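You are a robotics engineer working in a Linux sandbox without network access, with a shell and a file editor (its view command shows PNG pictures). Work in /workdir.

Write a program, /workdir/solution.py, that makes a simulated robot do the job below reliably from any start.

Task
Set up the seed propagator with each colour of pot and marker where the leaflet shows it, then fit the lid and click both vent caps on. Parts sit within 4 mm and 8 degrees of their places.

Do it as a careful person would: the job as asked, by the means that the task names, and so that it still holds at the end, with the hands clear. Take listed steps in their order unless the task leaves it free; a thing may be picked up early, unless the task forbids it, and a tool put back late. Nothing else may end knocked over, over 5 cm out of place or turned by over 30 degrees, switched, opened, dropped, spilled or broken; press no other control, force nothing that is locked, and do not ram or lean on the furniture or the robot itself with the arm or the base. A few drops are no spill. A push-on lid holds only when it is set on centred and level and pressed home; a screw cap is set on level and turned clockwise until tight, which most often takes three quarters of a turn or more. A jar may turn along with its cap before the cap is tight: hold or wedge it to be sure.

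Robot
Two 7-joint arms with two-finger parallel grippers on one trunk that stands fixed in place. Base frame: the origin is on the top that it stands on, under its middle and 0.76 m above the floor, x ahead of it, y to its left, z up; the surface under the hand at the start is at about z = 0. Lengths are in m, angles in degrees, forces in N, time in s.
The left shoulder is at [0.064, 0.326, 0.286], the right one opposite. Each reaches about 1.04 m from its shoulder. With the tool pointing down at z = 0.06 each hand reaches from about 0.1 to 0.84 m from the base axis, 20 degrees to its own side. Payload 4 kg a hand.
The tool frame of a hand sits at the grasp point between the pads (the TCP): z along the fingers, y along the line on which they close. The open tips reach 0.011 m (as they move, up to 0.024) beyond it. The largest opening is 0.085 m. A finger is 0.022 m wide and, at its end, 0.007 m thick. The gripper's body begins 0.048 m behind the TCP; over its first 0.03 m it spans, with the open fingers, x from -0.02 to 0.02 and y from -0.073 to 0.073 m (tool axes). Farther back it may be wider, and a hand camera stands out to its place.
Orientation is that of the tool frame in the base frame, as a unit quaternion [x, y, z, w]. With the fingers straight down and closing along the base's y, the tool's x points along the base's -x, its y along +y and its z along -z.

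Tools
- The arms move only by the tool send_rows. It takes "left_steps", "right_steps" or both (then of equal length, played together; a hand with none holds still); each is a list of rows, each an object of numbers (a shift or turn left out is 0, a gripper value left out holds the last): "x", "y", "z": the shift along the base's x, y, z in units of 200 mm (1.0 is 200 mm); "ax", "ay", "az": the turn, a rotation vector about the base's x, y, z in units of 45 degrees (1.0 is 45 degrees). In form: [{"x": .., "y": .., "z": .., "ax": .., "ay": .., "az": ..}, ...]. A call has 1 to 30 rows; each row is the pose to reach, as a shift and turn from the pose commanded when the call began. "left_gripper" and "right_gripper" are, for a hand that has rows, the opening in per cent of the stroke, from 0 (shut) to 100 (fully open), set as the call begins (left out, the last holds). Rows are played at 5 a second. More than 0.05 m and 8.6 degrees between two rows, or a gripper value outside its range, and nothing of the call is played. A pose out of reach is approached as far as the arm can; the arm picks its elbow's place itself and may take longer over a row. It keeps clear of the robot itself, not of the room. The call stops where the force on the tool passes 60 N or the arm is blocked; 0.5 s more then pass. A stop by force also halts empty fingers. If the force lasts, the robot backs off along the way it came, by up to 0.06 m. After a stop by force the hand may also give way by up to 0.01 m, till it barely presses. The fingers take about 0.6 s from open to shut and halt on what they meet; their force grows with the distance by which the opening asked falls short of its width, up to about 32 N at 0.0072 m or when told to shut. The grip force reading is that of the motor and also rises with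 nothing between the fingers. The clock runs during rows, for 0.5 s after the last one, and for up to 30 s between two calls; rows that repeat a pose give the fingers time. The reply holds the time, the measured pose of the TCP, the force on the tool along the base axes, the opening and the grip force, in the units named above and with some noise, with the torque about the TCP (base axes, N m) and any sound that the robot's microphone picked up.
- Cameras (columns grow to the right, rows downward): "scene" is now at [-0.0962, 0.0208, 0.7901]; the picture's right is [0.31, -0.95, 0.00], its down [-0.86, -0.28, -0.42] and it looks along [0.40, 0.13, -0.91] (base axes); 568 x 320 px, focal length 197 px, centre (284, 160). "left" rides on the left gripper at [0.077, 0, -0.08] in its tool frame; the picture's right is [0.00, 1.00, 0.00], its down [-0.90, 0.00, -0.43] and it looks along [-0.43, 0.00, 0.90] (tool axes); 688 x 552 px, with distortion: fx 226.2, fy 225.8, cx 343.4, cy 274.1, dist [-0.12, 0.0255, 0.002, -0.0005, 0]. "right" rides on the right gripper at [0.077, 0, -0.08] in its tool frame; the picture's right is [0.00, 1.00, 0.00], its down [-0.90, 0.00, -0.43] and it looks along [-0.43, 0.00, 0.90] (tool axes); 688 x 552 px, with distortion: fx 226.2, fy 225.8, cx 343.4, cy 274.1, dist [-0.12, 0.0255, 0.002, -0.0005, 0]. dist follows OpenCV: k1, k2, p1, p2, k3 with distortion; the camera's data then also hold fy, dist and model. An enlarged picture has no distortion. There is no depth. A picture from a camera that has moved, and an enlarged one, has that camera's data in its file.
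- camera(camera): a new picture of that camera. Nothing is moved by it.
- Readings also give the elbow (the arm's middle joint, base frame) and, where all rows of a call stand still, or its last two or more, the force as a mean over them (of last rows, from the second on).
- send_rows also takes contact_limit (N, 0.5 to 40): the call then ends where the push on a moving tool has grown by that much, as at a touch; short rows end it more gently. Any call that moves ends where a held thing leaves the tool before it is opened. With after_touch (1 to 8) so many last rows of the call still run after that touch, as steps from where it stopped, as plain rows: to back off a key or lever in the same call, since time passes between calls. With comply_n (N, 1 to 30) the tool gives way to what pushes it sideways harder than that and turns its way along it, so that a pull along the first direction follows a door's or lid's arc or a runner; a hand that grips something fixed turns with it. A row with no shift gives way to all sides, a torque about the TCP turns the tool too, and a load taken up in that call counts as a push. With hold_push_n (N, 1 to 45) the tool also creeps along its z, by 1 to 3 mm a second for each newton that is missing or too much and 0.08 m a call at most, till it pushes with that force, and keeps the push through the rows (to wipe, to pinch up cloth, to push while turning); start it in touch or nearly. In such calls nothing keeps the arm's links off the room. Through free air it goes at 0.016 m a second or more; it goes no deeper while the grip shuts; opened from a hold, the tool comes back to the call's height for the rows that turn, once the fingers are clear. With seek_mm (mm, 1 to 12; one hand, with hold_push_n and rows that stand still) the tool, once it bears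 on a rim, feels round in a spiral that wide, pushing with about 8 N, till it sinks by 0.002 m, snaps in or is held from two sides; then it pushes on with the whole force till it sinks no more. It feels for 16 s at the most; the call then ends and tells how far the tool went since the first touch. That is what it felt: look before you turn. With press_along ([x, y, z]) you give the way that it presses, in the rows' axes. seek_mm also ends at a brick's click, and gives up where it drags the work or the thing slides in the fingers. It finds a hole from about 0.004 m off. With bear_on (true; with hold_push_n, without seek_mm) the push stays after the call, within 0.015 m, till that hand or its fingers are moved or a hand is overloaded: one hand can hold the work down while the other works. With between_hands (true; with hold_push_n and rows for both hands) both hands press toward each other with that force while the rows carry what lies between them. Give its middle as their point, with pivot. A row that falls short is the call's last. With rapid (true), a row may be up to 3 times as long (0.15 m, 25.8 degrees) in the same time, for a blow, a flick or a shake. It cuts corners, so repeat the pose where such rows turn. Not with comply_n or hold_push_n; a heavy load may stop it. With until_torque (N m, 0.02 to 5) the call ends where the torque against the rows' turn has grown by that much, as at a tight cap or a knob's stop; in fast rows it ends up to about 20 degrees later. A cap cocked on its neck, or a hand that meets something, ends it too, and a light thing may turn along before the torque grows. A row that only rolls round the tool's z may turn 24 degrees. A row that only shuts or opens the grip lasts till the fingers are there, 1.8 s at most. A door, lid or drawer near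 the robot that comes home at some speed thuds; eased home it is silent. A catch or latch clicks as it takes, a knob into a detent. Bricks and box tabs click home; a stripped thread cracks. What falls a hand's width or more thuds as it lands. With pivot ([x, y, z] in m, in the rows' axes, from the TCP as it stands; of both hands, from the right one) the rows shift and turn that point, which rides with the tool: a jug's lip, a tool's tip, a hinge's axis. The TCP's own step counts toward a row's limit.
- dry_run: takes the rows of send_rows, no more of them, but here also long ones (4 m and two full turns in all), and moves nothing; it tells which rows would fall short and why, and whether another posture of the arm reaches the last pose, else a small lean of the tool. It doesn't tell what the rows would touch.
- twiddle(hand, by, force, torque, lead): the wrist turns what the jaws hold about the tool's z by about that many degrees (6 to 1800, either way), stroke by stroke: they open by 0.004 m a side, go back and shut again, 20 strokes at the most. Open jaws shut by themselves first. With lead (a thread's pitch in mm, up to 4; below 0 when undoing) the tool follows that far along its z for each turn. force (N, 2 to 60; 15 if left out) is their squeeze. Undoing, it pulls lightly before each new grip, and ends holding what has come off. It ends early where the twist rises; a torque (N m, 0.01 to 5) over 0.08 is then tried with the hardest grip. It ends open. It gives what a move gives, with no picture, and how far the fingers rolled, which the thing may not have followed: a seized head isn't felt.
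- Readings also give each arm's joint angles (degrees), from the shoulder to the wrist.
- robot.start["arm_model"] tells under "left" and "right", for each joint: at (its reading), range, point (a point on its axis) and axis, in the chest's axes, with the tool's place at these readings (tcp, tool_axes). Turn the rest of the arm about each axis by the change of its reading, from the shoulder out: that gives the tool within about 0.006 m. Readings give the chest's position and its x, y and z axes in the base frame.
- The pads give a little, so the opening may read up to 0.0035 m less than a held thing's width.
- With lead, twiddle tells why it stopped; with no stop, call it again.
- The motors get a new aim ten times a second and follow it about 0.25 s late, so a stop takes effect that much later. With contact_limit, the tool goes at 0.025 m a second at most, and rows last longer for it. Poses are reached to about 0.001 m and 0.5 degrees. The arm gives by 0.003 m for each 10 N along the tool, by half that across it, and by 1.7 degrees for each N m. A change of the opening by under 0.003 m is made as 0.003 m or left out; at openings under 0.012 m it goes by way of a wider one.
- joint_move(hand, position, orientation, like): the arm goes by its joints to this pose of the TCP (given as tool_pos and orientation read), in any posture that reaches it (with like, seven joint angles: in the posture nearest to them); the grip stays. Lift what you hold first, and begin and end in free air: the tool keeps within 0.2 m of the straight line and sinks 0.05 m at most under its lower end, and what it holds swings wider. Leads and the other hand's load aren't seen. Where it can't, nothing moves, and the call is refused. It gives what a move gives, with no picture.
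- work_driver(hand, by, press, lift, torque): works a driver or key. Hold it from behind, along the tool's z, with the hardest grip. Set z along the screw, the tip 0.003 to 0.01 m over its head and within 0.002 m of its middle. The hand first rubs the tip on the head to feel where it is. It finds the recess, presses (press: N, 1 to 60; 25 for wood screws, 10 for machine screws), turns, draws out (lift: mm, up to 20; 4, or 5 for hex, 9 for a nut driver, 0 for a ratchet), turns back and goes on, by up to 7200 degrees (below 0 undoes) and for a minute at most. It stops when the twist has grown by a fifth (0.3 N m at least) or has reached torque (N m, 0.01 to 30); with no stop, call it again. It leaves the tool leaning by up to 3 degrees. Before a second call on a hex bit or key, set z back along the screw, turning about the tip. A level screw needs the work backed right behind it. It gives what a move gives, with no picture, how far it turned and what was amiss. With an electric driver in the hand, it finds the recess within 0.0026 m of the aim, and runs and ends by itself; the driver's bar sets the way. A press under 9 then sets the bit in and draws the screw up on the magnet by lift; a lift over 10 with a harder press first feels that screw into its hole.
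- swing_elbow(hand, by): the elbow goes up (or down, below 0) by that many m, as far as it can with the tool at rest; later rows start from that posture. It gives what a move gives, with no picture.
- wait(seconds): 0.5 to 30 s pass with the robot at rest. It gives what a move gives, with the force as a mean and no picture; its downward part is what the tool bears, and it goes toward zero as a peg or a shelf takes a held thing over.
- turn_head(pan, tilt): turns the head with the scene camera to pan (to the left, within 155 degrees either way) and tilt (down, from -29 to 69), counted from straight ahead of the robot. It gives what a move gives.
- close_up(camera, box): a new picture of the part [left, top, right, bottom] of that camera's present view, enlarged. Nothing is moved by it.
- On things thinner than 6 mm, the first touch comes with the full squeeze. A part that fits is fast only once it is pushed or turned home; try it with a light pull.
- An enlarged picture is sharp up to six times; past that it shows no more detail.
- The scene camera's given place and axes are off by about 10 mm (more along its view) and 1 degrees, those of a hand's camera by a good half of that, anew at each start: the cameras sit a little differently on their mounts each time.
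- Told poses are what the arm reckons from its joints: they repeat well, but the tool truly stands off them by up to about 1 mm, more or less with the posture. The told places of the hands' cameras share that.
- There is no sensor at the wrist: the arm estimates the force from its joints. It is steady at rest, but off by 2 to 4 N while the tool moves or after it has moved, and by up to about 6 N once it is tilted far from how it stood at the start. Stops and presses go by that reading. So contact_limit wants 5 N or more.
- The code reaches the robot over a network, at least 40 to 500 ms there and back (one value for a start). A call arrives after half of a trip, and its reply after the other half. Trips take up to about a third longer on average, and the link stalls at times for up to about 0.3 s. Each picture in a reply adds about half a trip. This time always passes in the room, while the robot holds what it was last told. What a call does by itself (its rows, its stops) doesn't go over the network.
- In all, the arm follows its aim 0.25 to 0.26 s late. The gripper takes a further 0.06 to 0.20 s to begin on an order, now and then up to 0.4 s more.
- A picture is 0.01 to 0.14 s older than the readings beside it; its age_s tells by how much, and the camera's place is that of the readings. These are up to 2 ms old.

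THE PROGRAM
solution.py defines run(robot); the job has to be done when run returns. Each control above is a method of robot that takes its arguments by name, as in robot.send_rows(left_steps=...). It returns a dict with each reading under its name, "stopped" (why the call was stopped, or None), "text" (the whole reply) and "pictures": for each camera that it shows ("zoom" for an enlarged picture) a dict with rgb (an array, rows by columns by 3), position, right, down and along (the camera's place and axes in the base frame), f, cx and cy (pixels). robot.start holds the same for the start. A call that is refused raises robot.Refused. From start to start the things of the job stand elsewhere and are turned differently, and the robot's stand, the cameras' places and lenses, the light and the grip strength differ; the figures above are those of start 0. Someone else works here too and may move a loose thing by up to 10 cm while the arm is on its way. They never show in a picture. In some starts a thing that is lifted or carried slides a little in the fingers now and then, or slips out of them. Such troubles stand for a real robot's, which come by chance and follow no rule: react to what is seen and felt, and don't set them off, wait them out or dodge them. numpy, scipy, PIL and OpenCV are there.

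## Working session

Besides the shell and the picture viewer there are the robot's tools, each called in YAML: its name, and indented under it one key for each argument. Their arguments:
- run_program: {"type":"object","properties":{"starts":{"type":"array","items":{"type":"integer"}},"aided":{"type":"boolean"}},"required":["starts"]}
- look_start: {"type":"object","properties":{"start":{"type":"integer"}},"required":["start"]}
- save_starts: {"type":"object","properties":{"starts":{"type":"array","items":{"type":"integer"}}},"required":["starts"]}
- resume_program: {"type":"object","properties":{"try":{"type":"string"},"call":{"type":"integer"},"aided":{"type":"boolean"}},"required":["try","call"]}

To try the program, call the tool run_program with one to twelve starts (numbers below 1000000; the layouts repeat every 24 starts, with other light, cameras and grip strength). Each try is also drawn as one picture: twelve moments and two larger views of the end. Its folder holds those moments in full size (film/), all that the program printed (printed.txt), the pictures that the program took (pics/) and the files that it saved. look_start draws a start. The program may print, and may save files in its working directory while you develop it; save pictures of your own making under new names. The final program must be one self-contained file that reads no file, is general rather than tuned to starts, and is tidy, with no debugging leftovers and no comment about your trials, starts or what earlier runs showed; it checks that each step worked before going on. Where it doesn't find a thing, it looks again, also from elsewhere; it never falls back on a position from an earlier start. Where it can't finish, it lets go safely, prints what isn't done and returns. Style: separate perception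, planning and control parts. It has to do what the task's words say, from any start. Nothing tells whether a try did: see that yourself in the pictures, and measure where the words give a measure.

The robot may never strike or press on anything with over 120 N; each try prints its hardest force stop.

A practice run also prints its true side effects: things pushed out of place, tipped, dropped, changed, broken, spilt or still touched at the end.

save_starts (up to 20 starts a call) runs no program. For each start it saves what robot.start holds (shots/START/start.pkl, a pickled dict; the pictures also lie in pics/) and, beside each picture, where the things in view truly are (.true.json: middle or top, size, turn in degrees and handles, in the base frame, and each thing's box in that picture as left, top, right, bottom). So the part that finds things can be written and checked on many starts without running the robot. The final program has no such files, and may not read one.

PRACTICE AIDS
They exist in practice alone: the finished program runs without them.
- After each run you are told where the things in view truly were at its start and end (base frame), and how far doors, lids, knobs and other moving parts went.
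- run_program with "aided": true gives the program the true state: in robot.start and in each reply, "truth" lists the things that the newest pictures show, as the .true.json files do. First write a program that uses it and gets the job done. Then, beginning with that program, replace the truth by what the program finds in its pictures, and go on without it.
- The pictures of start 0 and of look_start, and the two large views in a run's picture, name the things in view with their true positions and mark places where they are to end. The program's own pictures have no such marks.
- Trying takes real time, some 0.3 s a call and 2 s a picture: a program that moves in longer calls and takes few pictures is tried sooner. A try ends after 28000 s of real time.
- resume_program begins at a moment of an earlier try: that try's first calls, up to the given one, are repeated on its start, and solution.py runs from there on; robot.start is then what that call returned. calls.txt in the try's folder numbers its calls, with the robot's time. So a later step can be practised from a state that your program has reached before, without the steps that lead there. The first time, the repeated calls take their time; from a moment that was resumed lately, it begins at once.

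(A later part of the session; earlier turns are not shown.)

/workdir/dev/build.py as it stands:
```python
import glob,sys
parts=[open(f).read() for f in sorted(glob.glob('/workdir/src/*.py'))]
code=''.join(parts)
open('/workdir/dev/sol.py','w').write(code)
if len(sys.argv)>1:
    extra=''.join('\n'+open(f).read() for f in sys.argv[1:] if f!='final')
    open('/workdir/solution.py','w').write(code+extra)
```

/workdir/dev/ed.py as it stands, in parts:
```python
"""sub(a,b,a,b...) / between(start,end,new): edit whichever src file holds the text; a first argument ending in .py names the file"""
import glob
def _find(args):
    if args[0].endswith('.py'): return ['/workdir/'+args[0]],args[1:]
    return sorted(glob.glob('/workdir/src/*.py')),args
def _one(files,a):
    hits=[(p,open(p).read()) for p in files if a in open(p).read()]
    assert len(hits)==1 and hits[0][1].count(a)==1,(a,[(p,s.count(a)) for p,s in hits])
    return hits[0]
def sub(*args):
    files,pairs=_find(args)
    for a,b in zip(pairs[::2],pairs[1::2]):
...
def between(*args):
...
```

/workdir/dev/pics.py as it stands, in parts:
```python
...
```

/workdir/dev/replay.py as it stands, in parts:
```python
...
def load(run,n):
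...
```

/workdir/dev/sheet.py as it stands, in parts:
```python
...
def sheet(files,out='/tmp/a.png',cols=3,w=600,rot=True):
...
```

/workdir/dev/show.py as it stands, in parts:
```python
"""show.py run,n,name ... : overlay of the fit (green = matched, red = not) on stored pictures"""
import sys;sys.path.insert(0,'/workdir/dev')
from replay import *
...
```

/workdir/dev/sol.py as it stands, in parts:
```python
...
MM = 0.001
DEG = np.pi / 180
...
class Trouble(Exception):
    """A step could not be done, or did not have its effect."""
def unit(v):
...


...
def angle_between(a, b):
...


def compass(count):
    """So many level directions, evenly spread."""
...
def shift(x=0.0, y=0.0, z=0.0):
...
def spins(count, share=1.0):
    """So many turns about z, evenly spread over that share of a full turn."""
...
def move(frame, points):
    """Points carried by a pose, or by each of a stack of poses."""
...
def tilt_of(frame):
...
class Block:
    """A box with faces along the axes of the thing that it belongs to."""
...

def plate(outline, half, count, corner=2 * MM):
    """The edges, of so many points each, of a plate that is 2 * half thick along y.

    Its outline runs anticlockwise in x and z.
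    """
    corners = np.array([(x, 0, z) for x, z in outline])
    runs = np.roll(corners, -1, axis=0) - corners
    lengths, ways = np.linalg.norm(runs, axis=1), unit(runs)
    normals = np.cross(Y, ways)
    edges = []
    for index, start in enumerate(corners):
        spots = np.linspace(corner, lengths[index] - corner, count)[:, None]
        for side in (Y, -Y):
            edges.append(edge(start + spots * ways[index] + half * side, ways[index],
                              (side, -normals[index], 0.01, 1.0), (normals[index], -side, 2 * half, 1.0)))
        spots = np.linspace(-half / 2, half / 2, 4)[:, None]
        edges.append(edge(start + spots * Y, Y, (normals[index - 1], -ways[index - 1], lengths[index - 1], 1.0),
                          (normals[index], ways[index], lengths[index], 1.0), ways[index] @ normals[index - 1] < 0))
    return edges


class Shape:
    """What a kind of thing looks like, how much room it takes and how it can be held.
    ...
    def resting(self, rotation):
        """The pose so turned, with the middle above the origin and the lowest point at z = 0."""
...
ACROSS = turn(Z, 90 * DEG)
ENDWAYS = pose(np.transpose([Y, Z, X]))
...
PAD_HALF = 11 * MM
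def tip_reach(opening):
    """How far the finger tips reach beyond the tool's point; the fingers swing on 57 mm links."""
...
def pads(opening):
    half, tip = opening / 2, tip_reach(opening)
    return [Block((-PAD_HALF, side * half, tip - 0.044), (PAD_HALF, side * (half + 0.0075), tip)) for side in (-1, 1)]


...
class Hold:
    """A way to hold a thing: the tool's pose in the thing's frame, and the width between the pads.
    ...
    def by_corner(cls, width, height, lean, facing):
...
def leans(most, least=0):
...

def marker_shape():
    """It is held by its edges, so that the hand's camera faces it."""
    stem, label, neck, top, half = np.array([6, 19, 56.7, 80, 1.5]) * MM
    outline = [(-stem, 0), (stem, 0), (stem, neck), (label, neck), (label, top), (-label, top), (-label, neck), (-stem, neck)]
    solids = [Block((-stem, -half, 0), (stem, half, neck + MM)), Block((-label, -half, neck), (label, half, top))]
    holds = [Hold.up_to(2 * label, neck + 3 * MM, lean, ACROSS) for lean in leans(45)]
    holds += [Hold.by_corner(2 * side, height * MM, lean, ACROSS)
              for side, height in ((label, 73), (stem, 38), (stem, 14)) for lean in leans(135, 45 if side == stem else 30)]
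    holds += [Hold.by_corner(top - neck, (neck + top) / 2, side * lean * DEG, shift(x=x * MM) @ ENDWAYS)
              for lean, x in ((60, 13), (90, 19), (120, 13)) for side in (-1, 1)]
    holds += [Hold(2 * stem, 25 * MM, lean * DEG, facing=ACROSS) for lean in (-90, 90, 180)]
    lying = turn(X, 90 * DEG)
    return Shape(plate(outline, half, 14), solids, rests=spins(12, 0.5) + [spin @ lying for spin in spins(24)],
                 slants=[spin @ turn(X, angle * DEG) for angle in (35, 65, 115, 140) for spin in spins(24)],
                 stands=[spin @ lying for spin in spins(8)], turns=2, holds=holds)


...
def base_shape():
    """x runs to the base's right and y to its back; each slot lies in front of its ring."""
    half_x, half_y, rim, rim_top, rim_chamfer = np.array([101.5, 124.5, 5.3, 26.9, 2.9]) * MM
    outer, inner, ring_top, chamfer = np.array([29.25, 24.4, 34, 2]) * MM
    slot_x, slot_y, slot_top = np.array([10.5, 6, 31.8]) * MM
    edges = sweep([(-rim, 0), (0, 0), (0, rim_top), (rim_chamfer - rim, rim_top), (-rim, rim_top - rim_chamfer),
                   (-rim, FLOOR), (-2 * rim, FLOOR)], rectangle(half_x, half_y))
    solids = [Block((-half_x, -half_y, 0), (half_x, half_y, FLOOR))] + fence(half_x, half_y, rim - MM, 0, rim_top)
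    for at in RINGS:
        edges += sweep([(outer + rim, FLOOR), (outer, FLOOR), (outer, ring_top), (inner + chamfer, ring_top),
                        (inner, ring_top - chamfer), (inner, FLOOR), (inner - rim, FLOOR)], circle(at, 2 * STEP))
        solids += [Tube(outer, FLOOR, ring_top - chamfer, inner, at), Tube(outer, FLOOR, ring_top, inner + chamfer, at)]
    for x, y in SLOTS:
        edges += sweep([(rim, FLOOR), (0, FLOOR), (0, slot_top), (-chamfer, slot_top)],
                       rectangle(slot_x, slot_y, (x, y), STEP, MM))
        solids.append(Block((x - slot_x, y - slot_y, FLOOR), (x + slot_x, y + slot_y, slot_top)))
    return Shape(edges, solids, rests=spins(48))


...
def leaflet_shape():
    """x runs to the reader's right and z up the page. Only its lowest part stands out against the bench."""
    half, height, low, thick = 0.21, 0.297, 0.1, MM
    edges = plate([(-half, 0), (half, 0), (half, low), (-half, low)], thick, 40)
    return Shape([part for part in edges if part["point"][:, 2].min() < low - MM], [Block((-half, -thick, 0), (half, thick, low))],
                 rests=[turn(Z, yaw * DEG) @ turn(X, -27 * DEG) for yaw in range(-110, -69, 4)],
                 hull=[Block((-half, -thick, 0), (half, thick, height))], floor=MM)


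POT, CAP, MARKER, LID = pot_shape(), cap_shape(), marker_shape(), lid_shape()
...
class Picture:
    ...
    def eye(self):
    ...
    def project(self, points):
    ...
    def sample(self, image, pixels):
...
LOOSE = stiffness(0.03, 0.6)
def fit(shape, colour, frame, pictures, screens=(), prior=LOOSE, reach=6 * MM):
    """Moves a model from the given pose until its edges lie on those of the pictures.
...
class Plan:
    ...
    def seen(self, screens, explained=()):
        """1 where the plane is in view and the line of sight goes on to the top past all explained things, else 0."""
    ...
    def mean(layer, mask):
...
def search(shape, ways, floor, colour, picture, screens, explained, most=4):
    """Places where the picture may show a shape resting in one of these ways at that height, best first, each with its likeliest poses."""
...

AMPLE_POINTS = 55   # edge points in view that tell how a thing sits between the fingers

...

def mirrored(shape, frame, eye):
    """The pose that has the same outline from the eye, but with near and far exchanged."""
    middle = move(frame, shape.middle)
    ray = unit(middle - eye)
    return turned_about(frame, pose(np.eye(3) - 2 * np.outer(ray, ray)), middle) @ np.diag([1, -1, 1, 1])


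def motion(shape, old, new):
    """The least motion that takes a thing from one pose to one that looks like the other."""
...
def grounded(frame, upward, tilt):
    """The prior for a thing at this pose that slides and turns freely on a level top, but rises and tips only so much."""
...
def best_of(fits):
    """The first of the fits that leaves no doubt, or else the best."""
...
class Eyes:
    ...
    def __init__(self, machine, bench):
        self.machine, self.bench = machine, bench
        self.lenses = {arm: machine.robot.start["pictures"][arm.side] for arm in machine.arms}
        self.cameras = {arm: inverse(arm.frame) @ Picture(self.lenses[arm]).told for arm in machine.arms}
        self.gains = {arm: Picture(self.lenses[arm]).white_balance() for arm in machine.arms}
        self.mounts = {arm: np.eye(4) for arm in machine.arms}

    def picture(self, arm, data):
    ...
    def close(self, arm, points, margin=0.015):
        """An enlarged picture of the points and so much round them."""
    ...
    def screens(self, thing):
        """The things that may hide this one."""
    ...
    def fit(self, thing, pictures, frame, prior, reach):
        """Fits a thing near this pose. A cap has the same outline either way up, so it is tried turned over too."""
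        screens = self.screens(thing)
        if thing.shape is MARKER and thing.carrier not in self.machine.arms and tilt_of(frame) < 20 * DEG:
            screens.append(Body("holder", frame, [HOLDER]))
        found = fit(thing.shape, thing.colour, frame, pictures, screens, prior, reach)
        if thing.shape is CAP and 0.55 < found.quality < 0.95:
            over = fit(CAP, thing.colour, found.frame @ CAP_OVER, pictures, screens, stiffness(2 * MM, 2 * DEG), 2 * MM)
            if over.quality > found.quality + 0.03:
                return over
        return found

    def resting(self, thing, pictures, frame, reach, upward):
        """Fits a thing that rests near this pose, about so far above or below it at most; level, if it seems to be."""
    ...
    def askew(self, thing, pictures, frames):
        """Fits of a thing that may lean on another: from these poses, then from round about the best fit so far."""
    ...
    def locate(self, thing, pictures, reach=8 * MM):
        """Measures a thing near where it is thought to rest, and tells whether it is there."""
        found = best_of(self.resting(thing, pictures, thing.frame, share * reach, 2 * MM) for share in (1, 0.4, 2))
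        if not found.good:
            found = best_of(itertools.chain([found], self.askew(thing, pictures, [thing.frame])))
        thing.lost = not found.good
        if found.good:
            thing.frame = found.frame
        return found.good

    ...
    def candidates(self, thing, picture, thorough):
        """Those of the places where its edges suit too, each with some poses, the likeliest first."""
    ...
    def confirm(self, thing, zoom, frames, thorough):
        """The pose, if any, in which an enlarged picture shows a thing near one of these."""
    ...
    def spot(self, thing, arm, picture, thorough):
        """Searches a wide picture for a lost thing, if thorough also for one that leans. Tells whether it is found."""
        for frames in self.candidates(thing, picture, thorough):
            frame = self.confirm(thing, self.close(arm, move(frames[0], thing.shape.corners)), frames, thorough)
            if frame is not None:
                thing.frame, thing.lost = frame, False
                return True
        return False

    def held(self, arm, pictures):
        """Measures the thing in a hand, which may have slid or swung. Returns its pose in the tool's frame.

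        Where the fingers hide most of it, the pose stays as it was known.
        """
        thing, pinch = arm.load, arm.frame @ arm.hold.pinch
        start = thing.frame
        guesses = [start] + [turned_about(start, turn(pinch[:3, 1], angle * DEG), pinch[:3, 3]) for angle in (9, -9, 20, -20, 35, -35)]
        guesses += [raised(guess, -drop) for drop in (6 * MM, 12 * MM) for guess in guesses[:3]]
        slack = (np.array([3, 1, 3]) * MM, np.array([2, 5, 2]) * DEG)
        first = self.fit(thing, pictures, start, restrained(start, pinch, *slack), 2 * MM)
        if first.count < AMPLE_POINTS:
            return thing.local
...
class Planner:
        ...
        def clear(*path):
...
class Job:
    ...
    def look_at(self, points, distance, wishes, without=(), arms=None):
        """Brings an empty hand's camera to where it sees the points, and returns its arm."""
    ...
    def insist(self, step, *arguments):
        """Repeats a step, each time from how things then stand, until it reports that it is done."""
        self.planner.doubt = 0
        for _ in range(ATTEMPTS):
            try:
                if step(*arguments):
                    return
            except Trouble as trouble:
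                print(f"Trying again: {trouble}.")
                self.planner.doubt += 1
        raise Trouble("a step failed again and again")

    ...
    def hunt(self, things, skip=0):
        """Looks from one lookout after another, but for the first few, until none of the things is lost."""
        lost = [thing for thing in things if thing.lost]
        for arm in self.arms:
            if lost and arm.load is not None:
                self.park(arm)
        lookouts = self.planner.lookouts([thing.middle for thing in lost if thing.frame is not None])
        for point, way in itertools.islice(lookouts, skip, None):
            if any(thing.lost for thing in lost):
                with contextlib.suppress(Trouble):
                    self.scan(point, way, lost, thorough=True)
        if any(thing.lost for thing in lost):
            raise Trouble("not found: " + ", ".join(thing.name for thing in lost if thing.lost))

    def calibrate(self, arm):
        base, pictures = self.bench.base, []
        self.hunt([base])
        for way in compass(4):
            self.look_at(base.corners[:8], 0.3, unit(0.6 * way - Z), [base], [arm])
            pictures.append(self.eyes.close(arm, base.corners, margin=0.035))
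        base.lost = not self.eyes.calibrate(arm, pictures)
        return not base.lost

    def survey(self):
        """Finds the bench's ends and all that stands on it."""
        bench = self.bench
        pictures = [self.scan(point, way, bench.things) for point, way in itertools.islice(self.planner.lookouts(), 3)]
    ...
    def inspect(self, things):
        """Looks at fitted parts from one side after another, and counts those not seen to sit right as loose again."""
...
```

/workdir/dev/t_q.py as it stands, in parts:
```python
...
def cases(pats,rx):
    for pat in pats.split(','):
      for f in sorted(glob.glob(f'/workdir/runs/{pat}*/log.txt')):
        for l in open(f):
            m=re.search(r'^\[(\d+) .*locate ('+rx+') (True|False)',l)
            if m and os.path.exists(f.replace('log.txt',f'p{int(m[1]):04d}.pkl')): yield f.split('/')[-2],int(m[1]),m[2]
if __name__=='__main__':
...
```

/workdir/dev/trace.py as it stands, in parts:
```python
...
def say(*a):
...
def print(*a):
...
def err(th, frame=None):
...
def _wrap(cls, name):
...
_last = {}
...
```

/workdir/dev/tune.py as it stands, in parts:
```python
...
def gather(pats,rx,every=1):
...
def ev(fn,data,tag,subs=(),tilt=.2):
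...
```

```bash
cd /workdir; awk -F'[[ ]' '$2>=336 && $2<=385' runs/021_start173/log.txt | grep -v "scan \|take \|MISS" | sed 's/ [0-9]*s [0-9]*r\]/]/; s/Trying again: //' | cut -c1-130 | head -24; python3 dev/pics.py 021_start173 342 350 361 372
```

```text
[336]   DROP red pot [290.9 122.1 116.4] 0.77
[338] ** the red pot has slipped from the fingers.
[342]   spot red pot err [ 0.6 -1.2 -0.6] tilt 60.9/61 zooms 1
[342]   grasp left w56 gap 3.0 cost 161
[348]   locate red pot True q0.99 t0.84 n179 err [ 0.3 -1.6 -0.7] tilt 60.7/61
[352] ** the fingers met something on the way to the red pot.
[356]   spot red pot err [ 0.7 -2.  -1.2] tilt 60.7/61 zooms 1
[356]   grasp left w56 gap 3.0 cost 177
[360]   locate red pot True q0.99 t0.85 n179 err [ 0.6 -1.3 -1. ] tilt 60.7/61
[364] ** the fingers met something on the way to the red pot.
[369]   spot red pot err [ 0.3 -1.2 -0.4] tilt 60.9/61 zooms 1
[369]   grasp left w56 gap 3.0 cost 154
[375]   locate red pot True q0.99 t0.85 n178 err [ 0.5 -1.5 -0.8] tilt 60.7/61
[379] ** the fingers met something on the way to the red pot.
[383]   spot red pot err [ 0.4 -2.2 -1. ] tilt 60.6/61 zooms 1
[383]   grasp left w56 gap 3.0 cost 186
```

View /tmp/a.png

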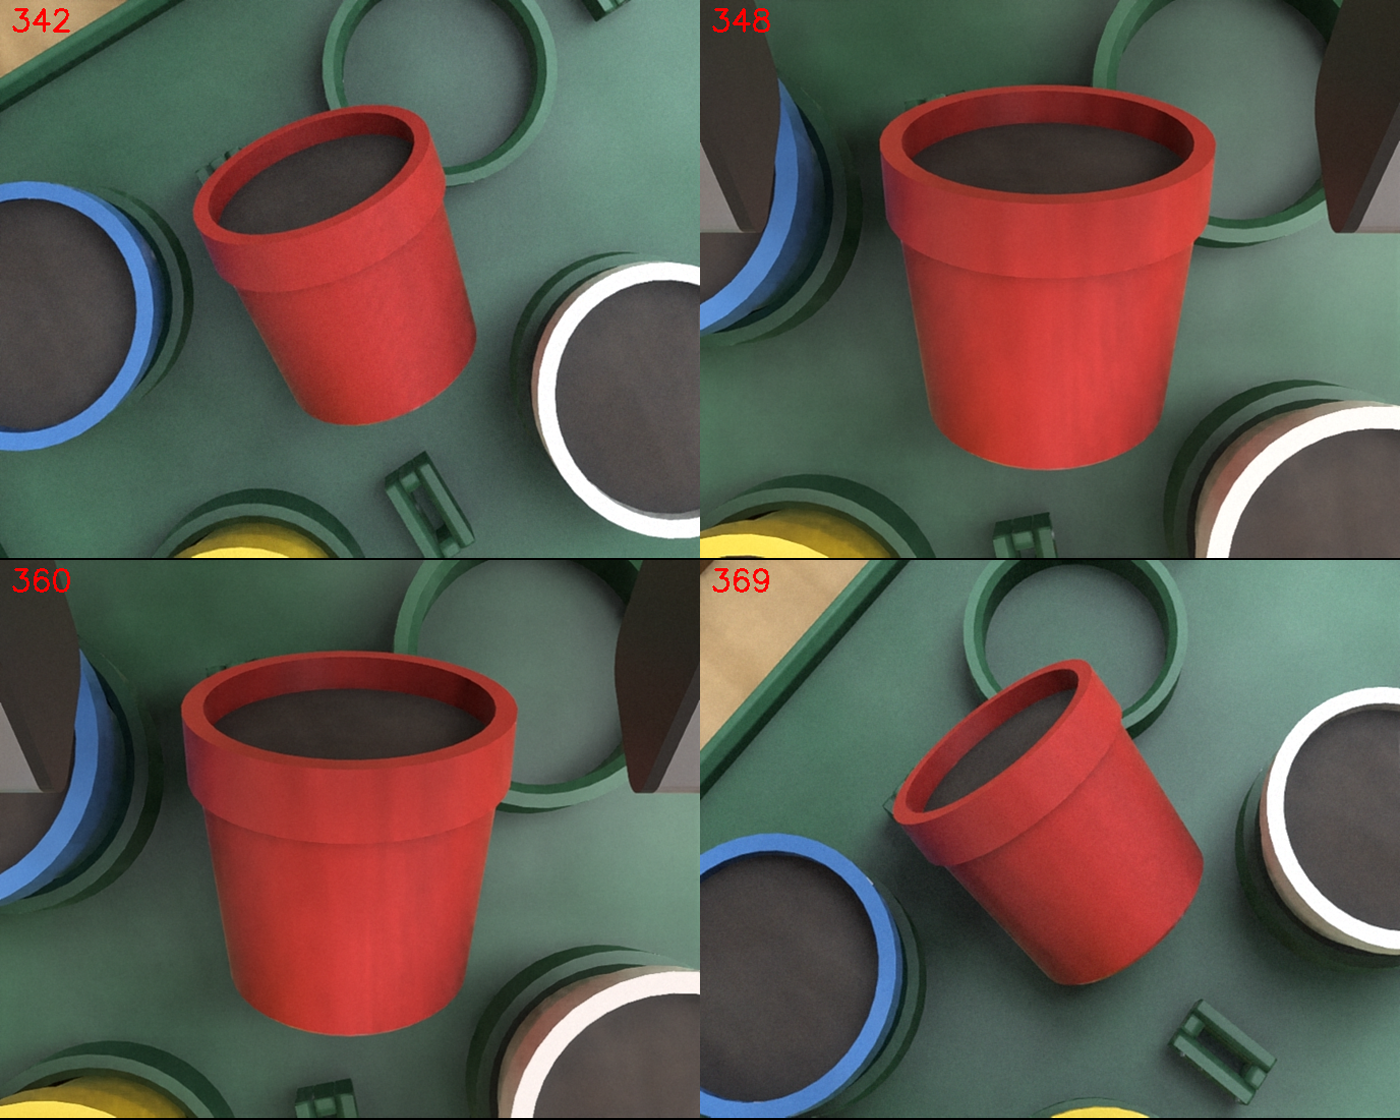

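```bash
cd /workdir/dev; cat > /tmp/t4.py <<'EOF'
import sys;sys.path.insert(0,'/workdir/dev')
from show import *
ims=[]
for run,n in (('021_start181',584),('021_start172',392)):
    j,a,p=load(run,n);tip=tip_reach(a.opening);half=a.opening/2
    # rectify onto tool planes x = const
    for x in (0.011,0.006,-0.006):
        ys,zs=np.meshgrid(np.arange(0,.04,.0001)+half-.005,tip-np.arange(.05,-.005,-.0001))
        im=p.sample(p.rgb,p.project(move(a.frame,np.dstack([0*ys+x,ys,zs]))))
        im=(np.clip(im,0,1)**.5*255).astype(np.uint8)[:,:,::-1].copy()
        for k in range(0,400,50): im[::4,k]=(255,255,0)
        for k in range(0,550,50): im[k,::4]=(255,255,0)
        cv2.putText(im,f'x={x} w={a.opening/MM:.0f}',(5,540),0,.7,(0,0,255),2);ims.append(im)
cv2.imwrite('/tmp/a.png',np.vstack([np.hstack(ims[:3]),np.hstack(ims[3:])]))
EOF
python3 /tmp/t4.py; grep -n "HANDOVER" ../runs/021_start172/log.txt | head -3
```

```text
67:[161 385s 583r] HANDOVER blue pot from left to w56 l0 cost 22
375:[826 1958s 2349r] HANDOVER blue marker from left to w38 l0 cost 21
436:[954 2199s 2611r] HANDOVER yellow marker from left to w38 l-15 cost 60
```

View /tmp/a.png

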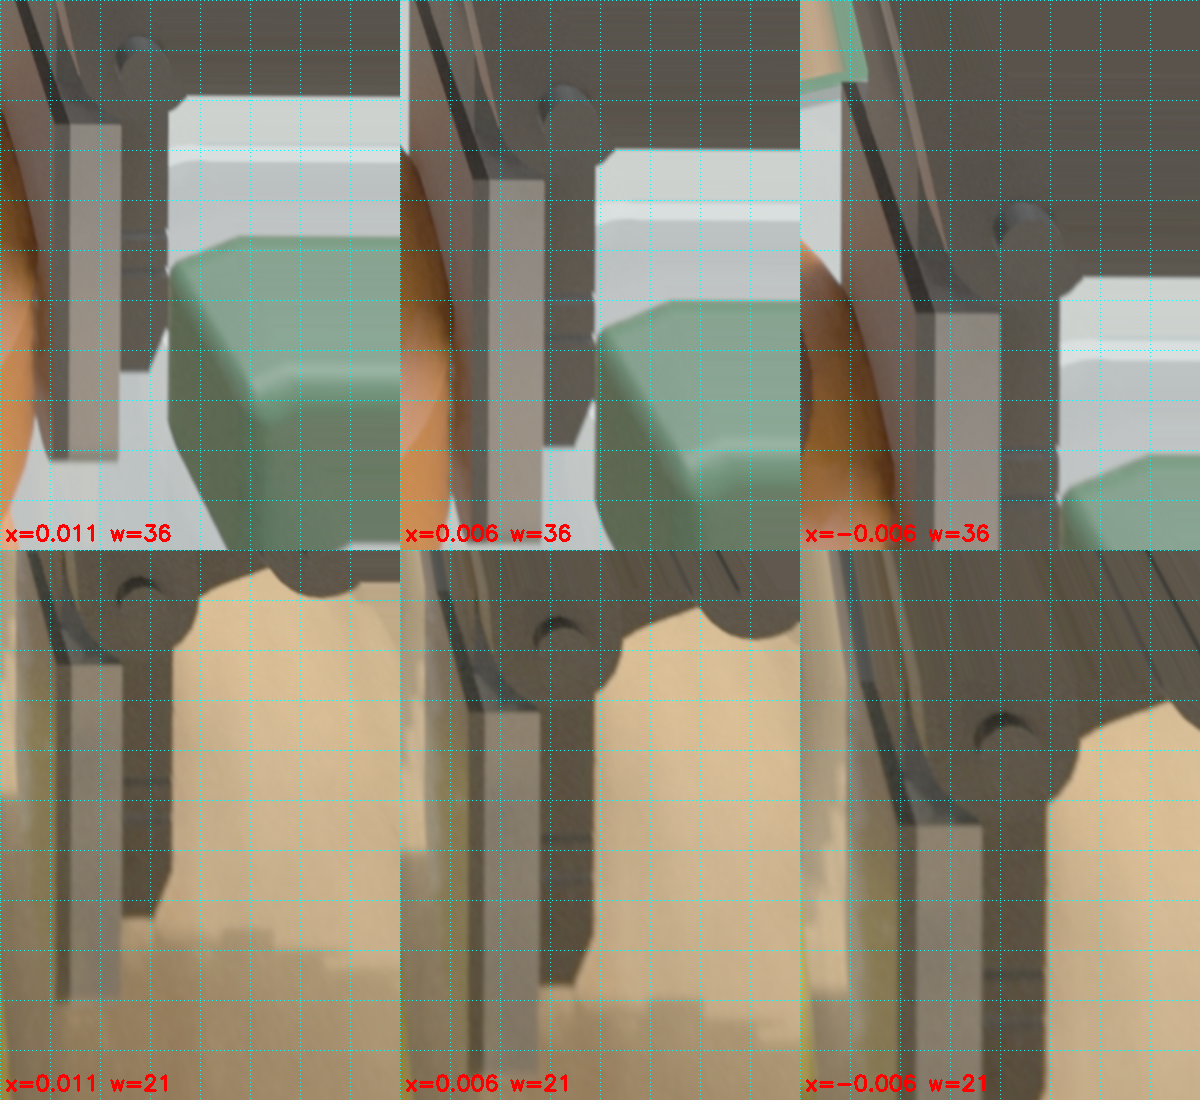

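```bash
cd /workdir; for d in runs/0*; do [ -f $d/log.txt ] || continue; awk -v r=$d '/DROP/{d=NR} /has slipped/{ if (NR>d+2 || d==0) { match($0,/the [a-z0-9 ]* has/); s=substr($0,RSTART+4,RLENGTH-8); if (!(s in seen)) print s; seen[s]=1 } else { match($0,/the [a-z0-9 ]* has/); seen[substr($0,RSTART+4,RLENGTH-8)]=1 } }' $d/log.txt; done | sort | uniq -c; ls runs | wc -l
```

```text
      3 blue marker
      1 blue pot
      3 lid
      2 red pot
      1 vent cap 2
      1 white marker
      2 white pot
79
```

```bash
cd /workdir/dev; python3 - <<'EOF'
from ed import *
# fingers
sub('''    return [Block((-PAD_HALF, side * half, tip - 0.044), (PAD_HALF, side * (half + 0.0075), tip)) for side in (-1, 1)]
''','''    layers = ((PAD_HALF, 0, 0.0075, tip), (0.007, 0.0075, 0.012, tip - 0.007))     # the pad, and the rib behind it
    return [Block((-wide, side * (half + inner), tip - 0.044), (wide, side * (half + outer), end))
            for wide, inner, outer, end in layers for side in (-1, 1)]
''')
# tolerances
sub('return Shape(edges, solids, rests=spins(48))','return Shape(edges, solids, rests=spins(48), tolerance=0.7 * MM)')
# symmetric continuity
sub('''            if frame is not None:
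                thing.frame, thing.lost = frame, False
                return True
        return False
''','''            if frame is not None:
                if thing.frame is not None and not thing.shape.round:
                    frame = motion(thing.shape, thing.frame, frame) @ thing.frame
                thing.frame, thing.lost, self.sightings[thing] = frame, False, zoom
                return True
        return False

    def triangulate(self, thing, pictures):
        """Measures a thing anew in these pictures together with the one in which it was spotted."""
        first, shape = self.sightings[thing], thing.shape
        ray = unit(thing.middle - first.eye)
        starts = (shift(*far * MM * ray) @ frame for far in (0, 8, -8, 16, -16)
                  for frame in (thing.frame, mirrored(shape, thing.frame, first.eye)))
        found = best_of(self.fit(thing, [first, *pictures], start, LOOSE, 10 * MM) for start in starts)
        if found.quality > 0.5:
            thing.frame = found.frame
''','''            frame = self.confirm(thing, self.close(arm, move(frames[0], thing.shape.corners)), frames, thorough)
''','''            zoom = self.close(arm, move(frames[0], thing.shape.corners))
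            frame = self.confirm(thing, zoom, frames, thorough)
''','''        self.mounts = {arm: np.eye(4) for arm in machine.arms}
''','''        self.mounts, self.sightings = {arm: np.eye(4) for arm in machine.arms}, {}
''')
sub('''        found = best_of(self.resting(thing, pictures, thing.frame, share * reach, 2 * MM) for share in (1, 0.4, 2))
        if not found.good:
            found = best_of(itertools.chain([found], self.askew(thing, pictures, [thing.frame])))
        thing.lost''','''        frame, reaches = thing.frame, reach * np.array([1, 0.4, 2])
        if toppled(thing.shape, frame):
            found = best_of(self.fit(thing, pictures, frame, grounded(frame, 0.3 * MM, 0.5 * DEG), far / 2) for far in reaches)
            found.frame, found.good = (frame, True) if found.count < AMPLE_POINTS else (found.frame, found.quality > 0.6)
        else:
            found = best_of(self.resting(thing, pictures, frame, far, 2 * MM) for far in reaches)
            if not found.good:
                found = best_of(itertools.chain([found], self.askew(thing, pictures, [frame])))
        thing.lost''')
sub('''def mirrored(shape, frame, eye):''','''def toppled(shape, frame):
    """Whether this is a marker that does not stand. One picture leaves the distance and slant of such a plate open."""
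    return shape is MARKER and tilt_of(frame) > 20 * DEG


def mirrored(shape, frame, eye):''','thing.carrier not in self.machine.arms and tilt_of(frame) < 20 * DEG:','thing.carrier not in self.machine.arms and not toppled(MARKER, frame):',
'AMPLE_POINTS = 55   # edge points in view that tell how a thing sits between the fingers','AMPLE_POINTS = 55   # edge points in view that tell the pose of a thing that is partly hidden')
sub('''            raise Trouble("not found: " + ", ".join(thing.name for thing in lost if thing.lost))
''','''            raise Trouble("not found: " + ", ".join(thing.name for thing in lost if thing.lost))
        for thing in lost:
            if toppled(thing.shape, thing.frame):
                self.study(thing)

    def study(self, thing):
        """Measures a thing from two more sides."""
        pictures = []
        for ways in unit(0.6 * compass(6) - Z).reshape(2, 3, 3):
            with contextlib.suppress(Trouble):
                arm = self.look_at(thing.corners, 0.25, ways, [thing])
                pictures.append(self.eyes.close(arm, thing.corners, margin=0.025))
        self.eyes.triangulate(thing, pictures)
''')
EOF
cd ..; cat >> dev/trace.py <<'EOF'
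@_wrap(Eyes, 'triangulate')
def _(o, s, thing, pics):
    e = err(thing); _last.clear(); o(s, thing, pics); say('  stereo', thing.name, len(pics), f"q{_last['best']:.2f} fits {_last['n']}", e, '->', err(thing))
EOF
python3 dev/build.py; cd dev; python3 show.py 021_start178,579,"yellow marker" 021_start178,244,"yellow marker"; cat > /tmp/t5.py <<'EOF'
# offline stereo: pairs of stored pictures in which a toppled marker had not moved
import sys,re;sys.path.insert(0,'/workdir/dev')
from show import *
res=[]
for f in sorted(glob.glob('/workdir/runs/021_*/log.txt')):
    run=f.split('/')[-2];ev=[]
    for l in open(f):
        m=re.search(r'^\[(\d+) .*(spot|locate) (\w+ marker) .*err.*tilt [\d.]+/(\d+)',l)
        if m and int(m[4])>25 and os.path.exists(f.replace('log.txt',f'p{int(m[1]):04d}.pkl')): ev.append((int(m[1]),m[2],m[3]))
    for (n,k,name),(n2,k2,name2) in zip(ev,ev[1:]):
        if k=='spot' and name==name2 and k2=='locate':
            j,a,p2=load(run,n2);t2=j.truth[name];th=j.by[name];f0=th.frame.copy()
            j,a,p=load(run,n);t=j.truth[name];th=j.by[name]
            if np.linalg.norm(np.subtract(t['centre'],t2['centre']))>.0015: continue
            th.frame,th.lost=f0,False;j.eyes.sightings[th]=p
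            e0=(th.middle-t['centre'])/MM,tilt_of(th.frame)/DEG-t['tilt']
            j.eyes.triangulate(th,[p2]);e1=(th.middle-t['centre'])/MM,tilt_of(th.frame)/DEG-t['tilt']
            res.append((np.linalg.norm(e0[0]),abs(e0[1]),np.linalg.norm(e1[0]),abs(e1[1]),angle_between(th.middle-p.eye,th.middle-p2.eye)/DEG))
R=np.array(res);print(len(R));print(np.percentile(R,[50,75,90,100],axis=0));print(R[R[:,2]>3])
EOF
python3 /tmp/t5.py
```

```text
021_start178 579 yellow marker 0.55 122 [333.5  76.1  96.7] 83.32467113560185 [0.334, 0.073, 0.095]
021_start178 244 yellow marker 0.53 145 [332.8  76.   28.5] 76.0790076215035 [0.335, 0.074, 0.023]
51
[[ 5.5  6.6  2.   1.6 24.8]
 [ 7.3  9.2  3.3  2.2 33.6]
 [ 9.8 14.4  4.7  3.3 41.1]
 [23.2 35.3 23.2 35.3 68.3]]
[[10.5 11.4  3.   2.2 21.3]
 [ 2.   8.   3.3  8.6  3.2]
 [ 2.6  6.3  4.2  0.5 15.6]
 [ 1.8  0.   3.4  0.  22. ]
 [13.6  0.5  5.3  0.9  5. ]
 [11.2 21.7 12.9  5.1 14.1]
 [23.2 35.3 23.2 35.3 68.3]
 [ 8.6  0.3  3.8  0.3 39.7]
 [ 3.9  0.   4.2  2.2 43. ]
 [ 6.7  4.8  4.6  1.8 27.6]
 [ 5.7 12.5  4.7  2.7 10.2]
 [ 7.2 10.2  4.8  2.2 13.7]
 [ 2.9 14.7  3.4  1.7 29.9]
 [ 7.5 10.1 17.  22.3 24.2]
 [ 5.5 10.4  3.3  1.6 28.8]]
```

View /tmp/a.png

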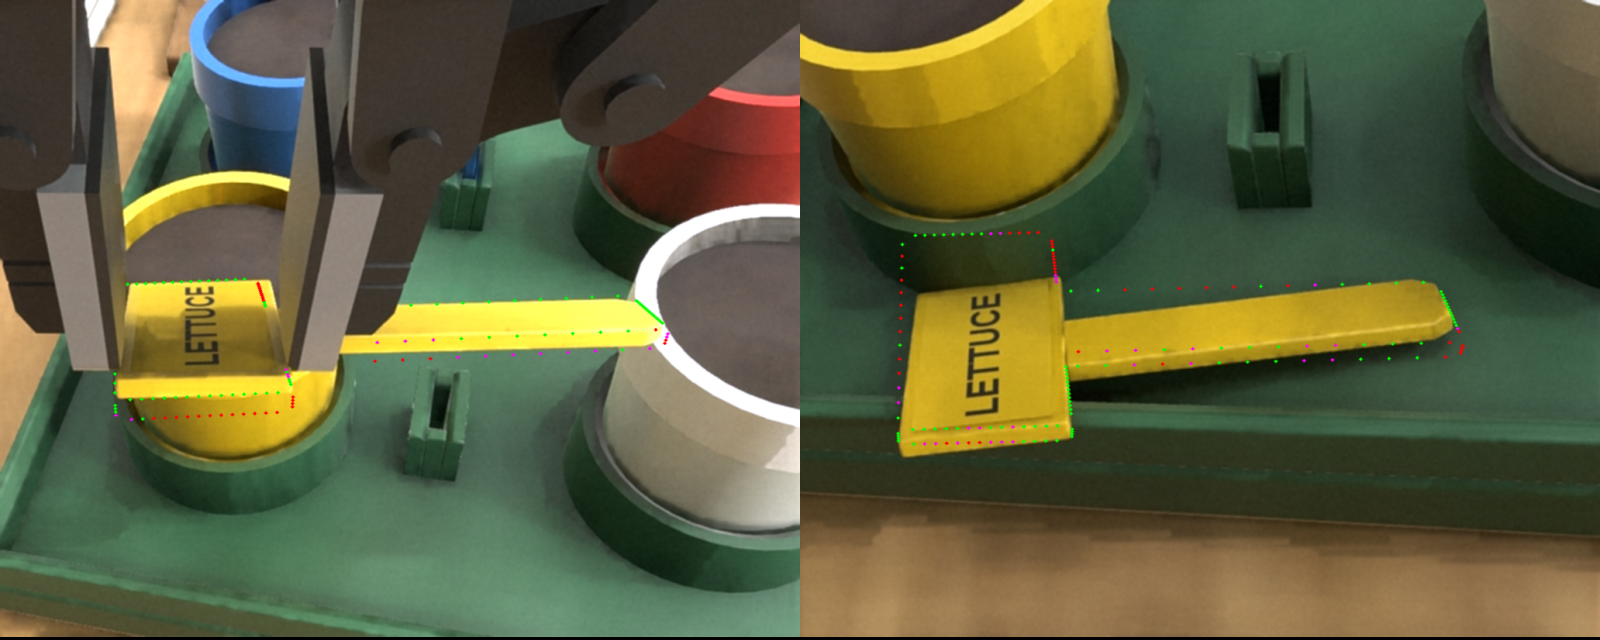

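```bash
cd /workdir/dev; cat > /tmp/t6.py <<'EOF'
import sys,re;sys.path.insert(0,'/workdir/dev')
from show import *
ims=[];seen=set()
for f in sorted(glob.glob('/workdir/runs/02[1]_*/log.txt')):
    run=f.split('/')[-2]
    for l in open(f):
        m=re.search(r'^\[(\d+) .*(locate) (\w+ marker) True q(0.9|1).*n(\d+) err.*tilt 90.0/90',l)
        if m and (run,m[3]) not in seen and int(m[5])>100 and len(ims)<6:
            seen.add((run,m[3]))
            j,a,p=load(run,int(m[1]));th=j.by[m[3]];th.lost=False
            fr=j.eyes.resting(th,[p],th.frame,5*MM,2*MM).frame
            up=np.sign(fr[2,1])
            zs,xs=np.meshgrid(np.arange(-5,85,.1)*MM,np.arange(-21,21,.1)*MM)
            im=p.sample(p.rgb,p.project(move(fr,np.dstack([xs,0*xs+up*1.5*MM,zs]))))
            im=(np.clip(im,0,1)**.7*255).astype(np.uint8)[:,:,::-1].copy()
            for k in (0,2,4,56.7,80): im[::5,int((k+5)*10)]=(255,0,255)
            for k in (-19,-6,-4,4,6,19): im[int((k+21)*10),::5]=(255,0,255)
            ims.append(im)
sheet(ims,'/tmp/a.png',2,900)
im=cv2.imread('/tmp/a.png');cv2.imwrite('/tmp/a.png',np.vstack([im[i:i+420] for i in range(0,im.shape[0],720)]))
EOF
python3 /tmp/t6.py
```

```text
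(no output)
```

View /tmp/a.png

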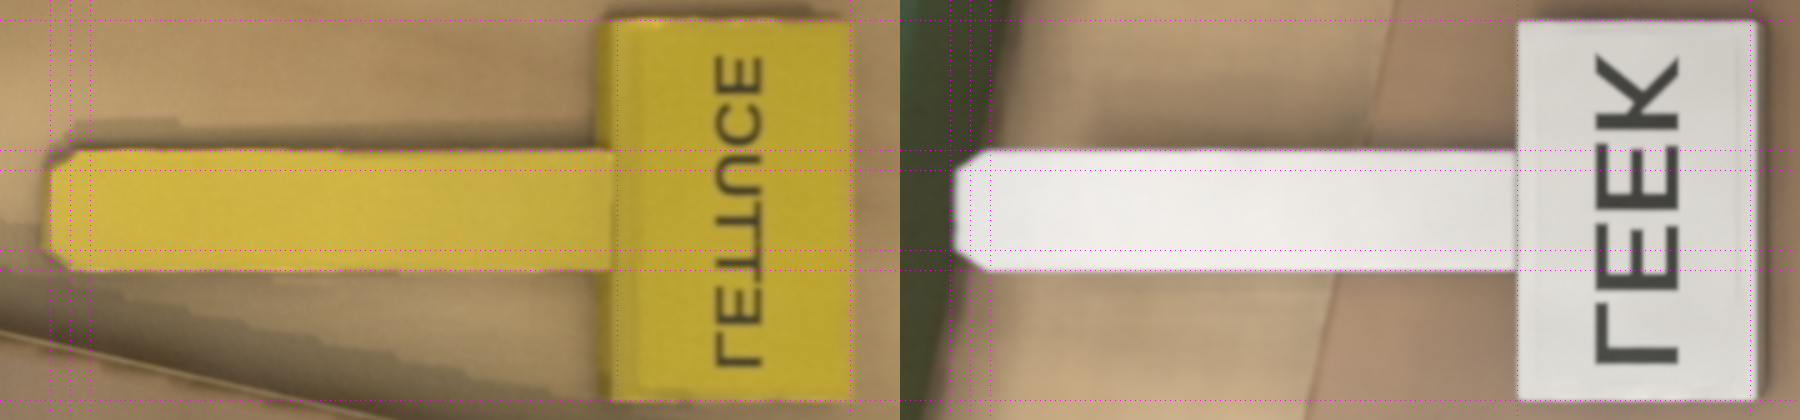

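```bash
cd /workdir/dev; cat > /tmp/t7.py <<'EOF'
import sys,re,pickle;sys.path.insert(0,'/workdir/dev')
from tune import *
import sol
D=[]
for f in sorted(glob.glob('/workdir/runs/021_*/log.txt')):
    run=f.split('/')[-2];ev_=[]
    for l in open(f):
        m=re.search(r'^\[(\d+) .*(spot|locate) (\w+ marker) .*err.*tilt [\d.]+/(\d+)',l)
        if m and int(m[4])>25 and os.path.exists(f.replace('log.txt',f'p{int(m[1]):04d}.pkl')): ev_.append((int(m[1]),m[2],m[3]))
    for (n,k,name),(n2,k2,name2) in zip(ev_,ev_[1:]):
        if k=='spot' and name==name2 and k2=='locate':
            j,a,p2=load(run,n2);t2=j.truth[name];th=j.by[name];f0=th.frame.copy()
            j,a,p=load(run,n);t=j.truth[name];th=j.by[name]
            if np.linalg.norm(np.subtract(t['centre'],t2['centre']))>.0015: continue
            th.frame,th.lost=f0,False;j.eyes.sightings[th]=p;j.eyes.triangulate(th,[p2])
            if np.linalg.norm(th.middle-t['centre'])<.006: D.append((p,p2,shift(*(t['centre']-th.middle))@th.frame,j.eyes.screens(th),np.array(t['centre']),th.colour,t['tilt']))
S=gather('016_start15','\\w+ marker',2)
def ev2(tag,subs):
    s=inspect.getsource(sol.marker_shape)
    for a,b in subs: assert a in s,a; s=s.replace(a,b)
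    ns=dict(vars(sol));exec(s,ns);L=ns['marker_shape']();R=[]
    for p,p2,fr,sc,c,col,tilt in D:
        f=fit(L,col,fr,[p],sc,LOOSE,3*MM);g=fit(L,col,fr,[p,p2],sc,LOOSE,3*MM)
        R.append((f.quality,(move(f.frame,L.middle)-c)@unit(c-p.eye)/MM,g.quality,np.linalg.norm(move(g.frame,L.middle)-c)/MM,abs(tilt_of(g.frame)/DEG-tilt)))
    R=np.array(R);print(tag,len(R),'single q %.2f depth %.1f sd %.1f | stereo q %.2f err %.2f tilt %.2f'%(R[:,0].mean(),R[:,1].mean(),R[:,1].std(),R[:,2].mean(),R[:,3].mean(),R[:,4].mean()),end=' | ')
    ev('marker_shape',S,'',subs,2)
P='[6, 19, 56.7, 80, 1.5]'
ev2('now',[])
for p in ('[6,19,56,80,1.5]','[6,19,56.3,80.3,1.5]','[6,19,56.5,80.5,1.5]','[6,19,56,80,1.25]','[6,19,56,80,1.75]'):
    ev2(p,[(P,p)])
tip=('outline = [(-stem, 0), (stem, 0),','outline = [(-stem,3*MM),(-4*MM, 0), (4*MM, 0),(stem,3*MM),')
for p in ('[6,19,56,80,1.5]','[6,19,56.3,80.3,1.5]'):
  ev2('tip'+p,[(P,p),tip,('plate(outline, half, 14)','plate(outline, half, 14, MM)')])
EOF
python3 /tmp/t7.py
```

```text
now 48 single q 0.82 depth 1.0 sd 4.1 | stereo q 0.75 err 1.94 tilt 1.52 |  40 [0.65, 0.67, 0.91, 0.96, 1.0] [-0.6, 0.15, -0.73] [0.99, 0.59, 1.24]
[6,19,56,80,1.5] 48 single q 0.89 depth 0.1 sd 1.6 | stereo q 0.78 err 1.82 tilt 0.91 |  40 [0.33, 0.54, 0.92, 0.96, 0.99] [-0.73, 0.3, -0.69] [1.18, 0.8, 1.2]
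[6,19,56.3,80.3,1.5] 48 single q 0.90 depth 1.3 sd 1.3 | stereo q 0.79 err 1.89 tilt 0.99 |  40 [0.33, 0.58, 0.91, 0.95, 0.99] [-0.74, 0.29, -0.75] [1.17, 0.78, 1.12]
[6,19,56.5,80.5,1.5] 48 single q 0.90 depth 2.1 sd 1.3 | stereo q 0.79 err 1.97 tilt 1.07 |  40 [0.33, 0.62, 0.91, 0.95, 0.99] [-0.74, 0.29, -0.8] [1.16, 0.77, 1.09]
[6,19,56,80,1.25] 48 single q 0.90 depth -0.1 sd 1.2 | stereo q 0.80 err 1.92 tilt 0.83 |  40 [0.61, 0.62, 0.86, 0.95, 1.0] [-0.56, 0.25, -0.46] [0.98, 0.77, 1.0]
[6,19,56,80,1.75] 48 single q 0.86 depth 1.2 sd 2.9 | stereo q 0.77 err 1.91 tilt 1.06 |  40 [0.35, 0.56, 0.8, 0.86, 0.87] [-0.91, 0.33, -0.9] [1.63, 0.84, 1.35]
tip[6,19,56,80,1.5] 48 single q 0.92 depth -0.0 sd 1.5 | stereo q 0.82 err 1.92 tilt 0.94 |  40 [0.51, 0.56, 0.91, 0.96, 1.0] [-0.69, 0.32, -0.66] [1.09, 0.78, 1.11]
tip[6,19,56.3,80.3,1.5] 48 single q 0.93 depth 1.0 sd 1.2 | stereo q 0.81 err 1.94 tilt 0.92 |  40 [0.46, 0.56, 0.91, 0.96, 1.0] [-0.69, 0.31, -0.7] [1.06, 0.77, 0.96]
```

```bash
cd /workdir/dev; python3 - <<'EOF'
from ed import *
between('''    stem, label, neck, top, half = np.array(''','''    solids = [Block((-stem''','''    tip, taper, stem, label, neck, top, half = np.array([4, 3, 6, 19, 56, 80, 1.4]) * MM
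    side = [(tip, 0), (stem, taper), (stem, neck), (label, neck), (label, top)]
    outline = side + [(-x, z) for x, z in reversed(side)]
''')
sub('plate(outline, half, 14)','plate(outline, half, 14, MM)','def plate(outline, half, count, corner=2 * MM):','def plate(outline, half, count, corner):','(-half, low)], thick, 40)','(-half, low)], thick, 40, 2 * MM)')
sub('''[Hold.by_corner(2 * side, height * MM, lean, ACROSS)
              for side, height in ((label, 73), (stem, 38), (stem, 14)) for lean in leans(135, 45 if side == stem else 30)]''','''[Hold.by_corner(2 * x, z * MM, lean, ACROSS)
              for x, z in ((label, 73), (stem, 38), (stem, 14)) for lean in leans(135, 45 if x == stem else 30)]''',
'''side * lean * DEG, shift(x=x * MM) @ ENDWAYS)
              for lean, x in ((60, 13), (90, 19), (120, 13)) for side in (-1, 1)]''','''sign * lean * DEG, shift(x=x * MM) @ ENDWAYS)
              for lean, x in ((60, 13), (90, 19), (120, 13)) for sign in (-1, 1)]''')
EOF
cd ..; python3 dev/build.py; cd dev; cat > /tmp/t8.py <<'EOF'
import sys,re;sys.path.insert(0,'/workdir/dev')
from show import *
res=[]
for f in sorted(glob.glob('/workdir/runs/021_*/log.txt')):
    run=f.split('/')[-2];ev=[];old=None
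    for l in open(f):
        m=re.search(r'^\[(\d+) .*(spot) (\w+ marker) .*err.*tilt [\d.]+/(\d+).*zooms (\d+)',l)
        if m and int(m[4])>25:
            n,name=int(m[1]),m[3]
            j,a,z=load(run,n);j,a,p=load(run,n-int(m[5]));th=j.by[name];t=j.truth[name]
            c=np.array(t['centre'])
            if old is not None and np.linalg.norm(c-old[0])<.001 and old[1]>3: continue
            old=(c,old[1]+1 if old is not None and np.linalg.norm(c-old[0])<.001 else 1)
            fr=None
            for frames in j.eyes.candidates(th,p,True):
                if np.linalg.norm(move(frames[0],MARKER.middle)[:2]-c[:2])<.04:
                    fr=j.eyes.confirm(th,z,frames,True)
                    if fr is not None: break
            if fr is None: print('miss',run,n,name);continue
            res.append((np.linalg.norm(move(fr,MARKER.middle)-c)/MM,abs(tilt_of(fr)/DEG-t['tilt'])))
            if res[-1][0]>4 or res[-1][1]>5: print(run,n,name,np.array(res[-1]),t['tilt'])
R=np.array(res);print(len(R));print(np.percentile(R,[50,75,90,100],axis=0))
EOF
(python3 /tmp/t8.py > /tmp/o8.txt &  python3 t_q.py 016 '\w+ marker'; wait; cat /tmp/o8.txt)
```

```text
194 q [np.float64(0.87), np.float64(0.93), np.float64(0.96), np.float64(0.98), np.float64(1.0)] err mean [-0.41, 0.15, -0.53] sd [0.89, 0.98, 0.52]
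016_start167,268,"white marker" 016_start166,448,"blue marker" 016_start162,241,"white marker" 016_start166,419,"blue marker" 016_start153,351,"yellow marker" 016_start164,237,"blue marker"
021_start168 554 blue marker [ 3.8 11.8] 82
021_start172 260 yellow marker [6.3 2.2] 97
021_start172 737 yellow marker [1.9 5.2] 98
021_start173 537 blue marker [1.7 5.7] 77
021_start173 593 blue marker [13.3 11.8] 77
021_start173 1179 blue marker [ 6.3 25.3] 90
021_start174 507 red marker [38.9 60. ] 76
miss 021_start174 600 red marker
021_start174 914 red marker [ 2.3 32.7] 90
021_start176 442 red marker [3.6 5.4] 80
021_start178 250 yellow marker [ 4.8 28.8] 85
miss 021_start178 294 yellow marker
021_start178 494 yellow marker [ 6.5 29.1] 85
021_start178 514 yellow marker [4.5 8.5] 85
miss 021_start181 363 white marker
54
[[ 1.8  1.5]
 [ 3.   4. ]
 [ 4.7 11.8]
 [38.9 60. ]]
```

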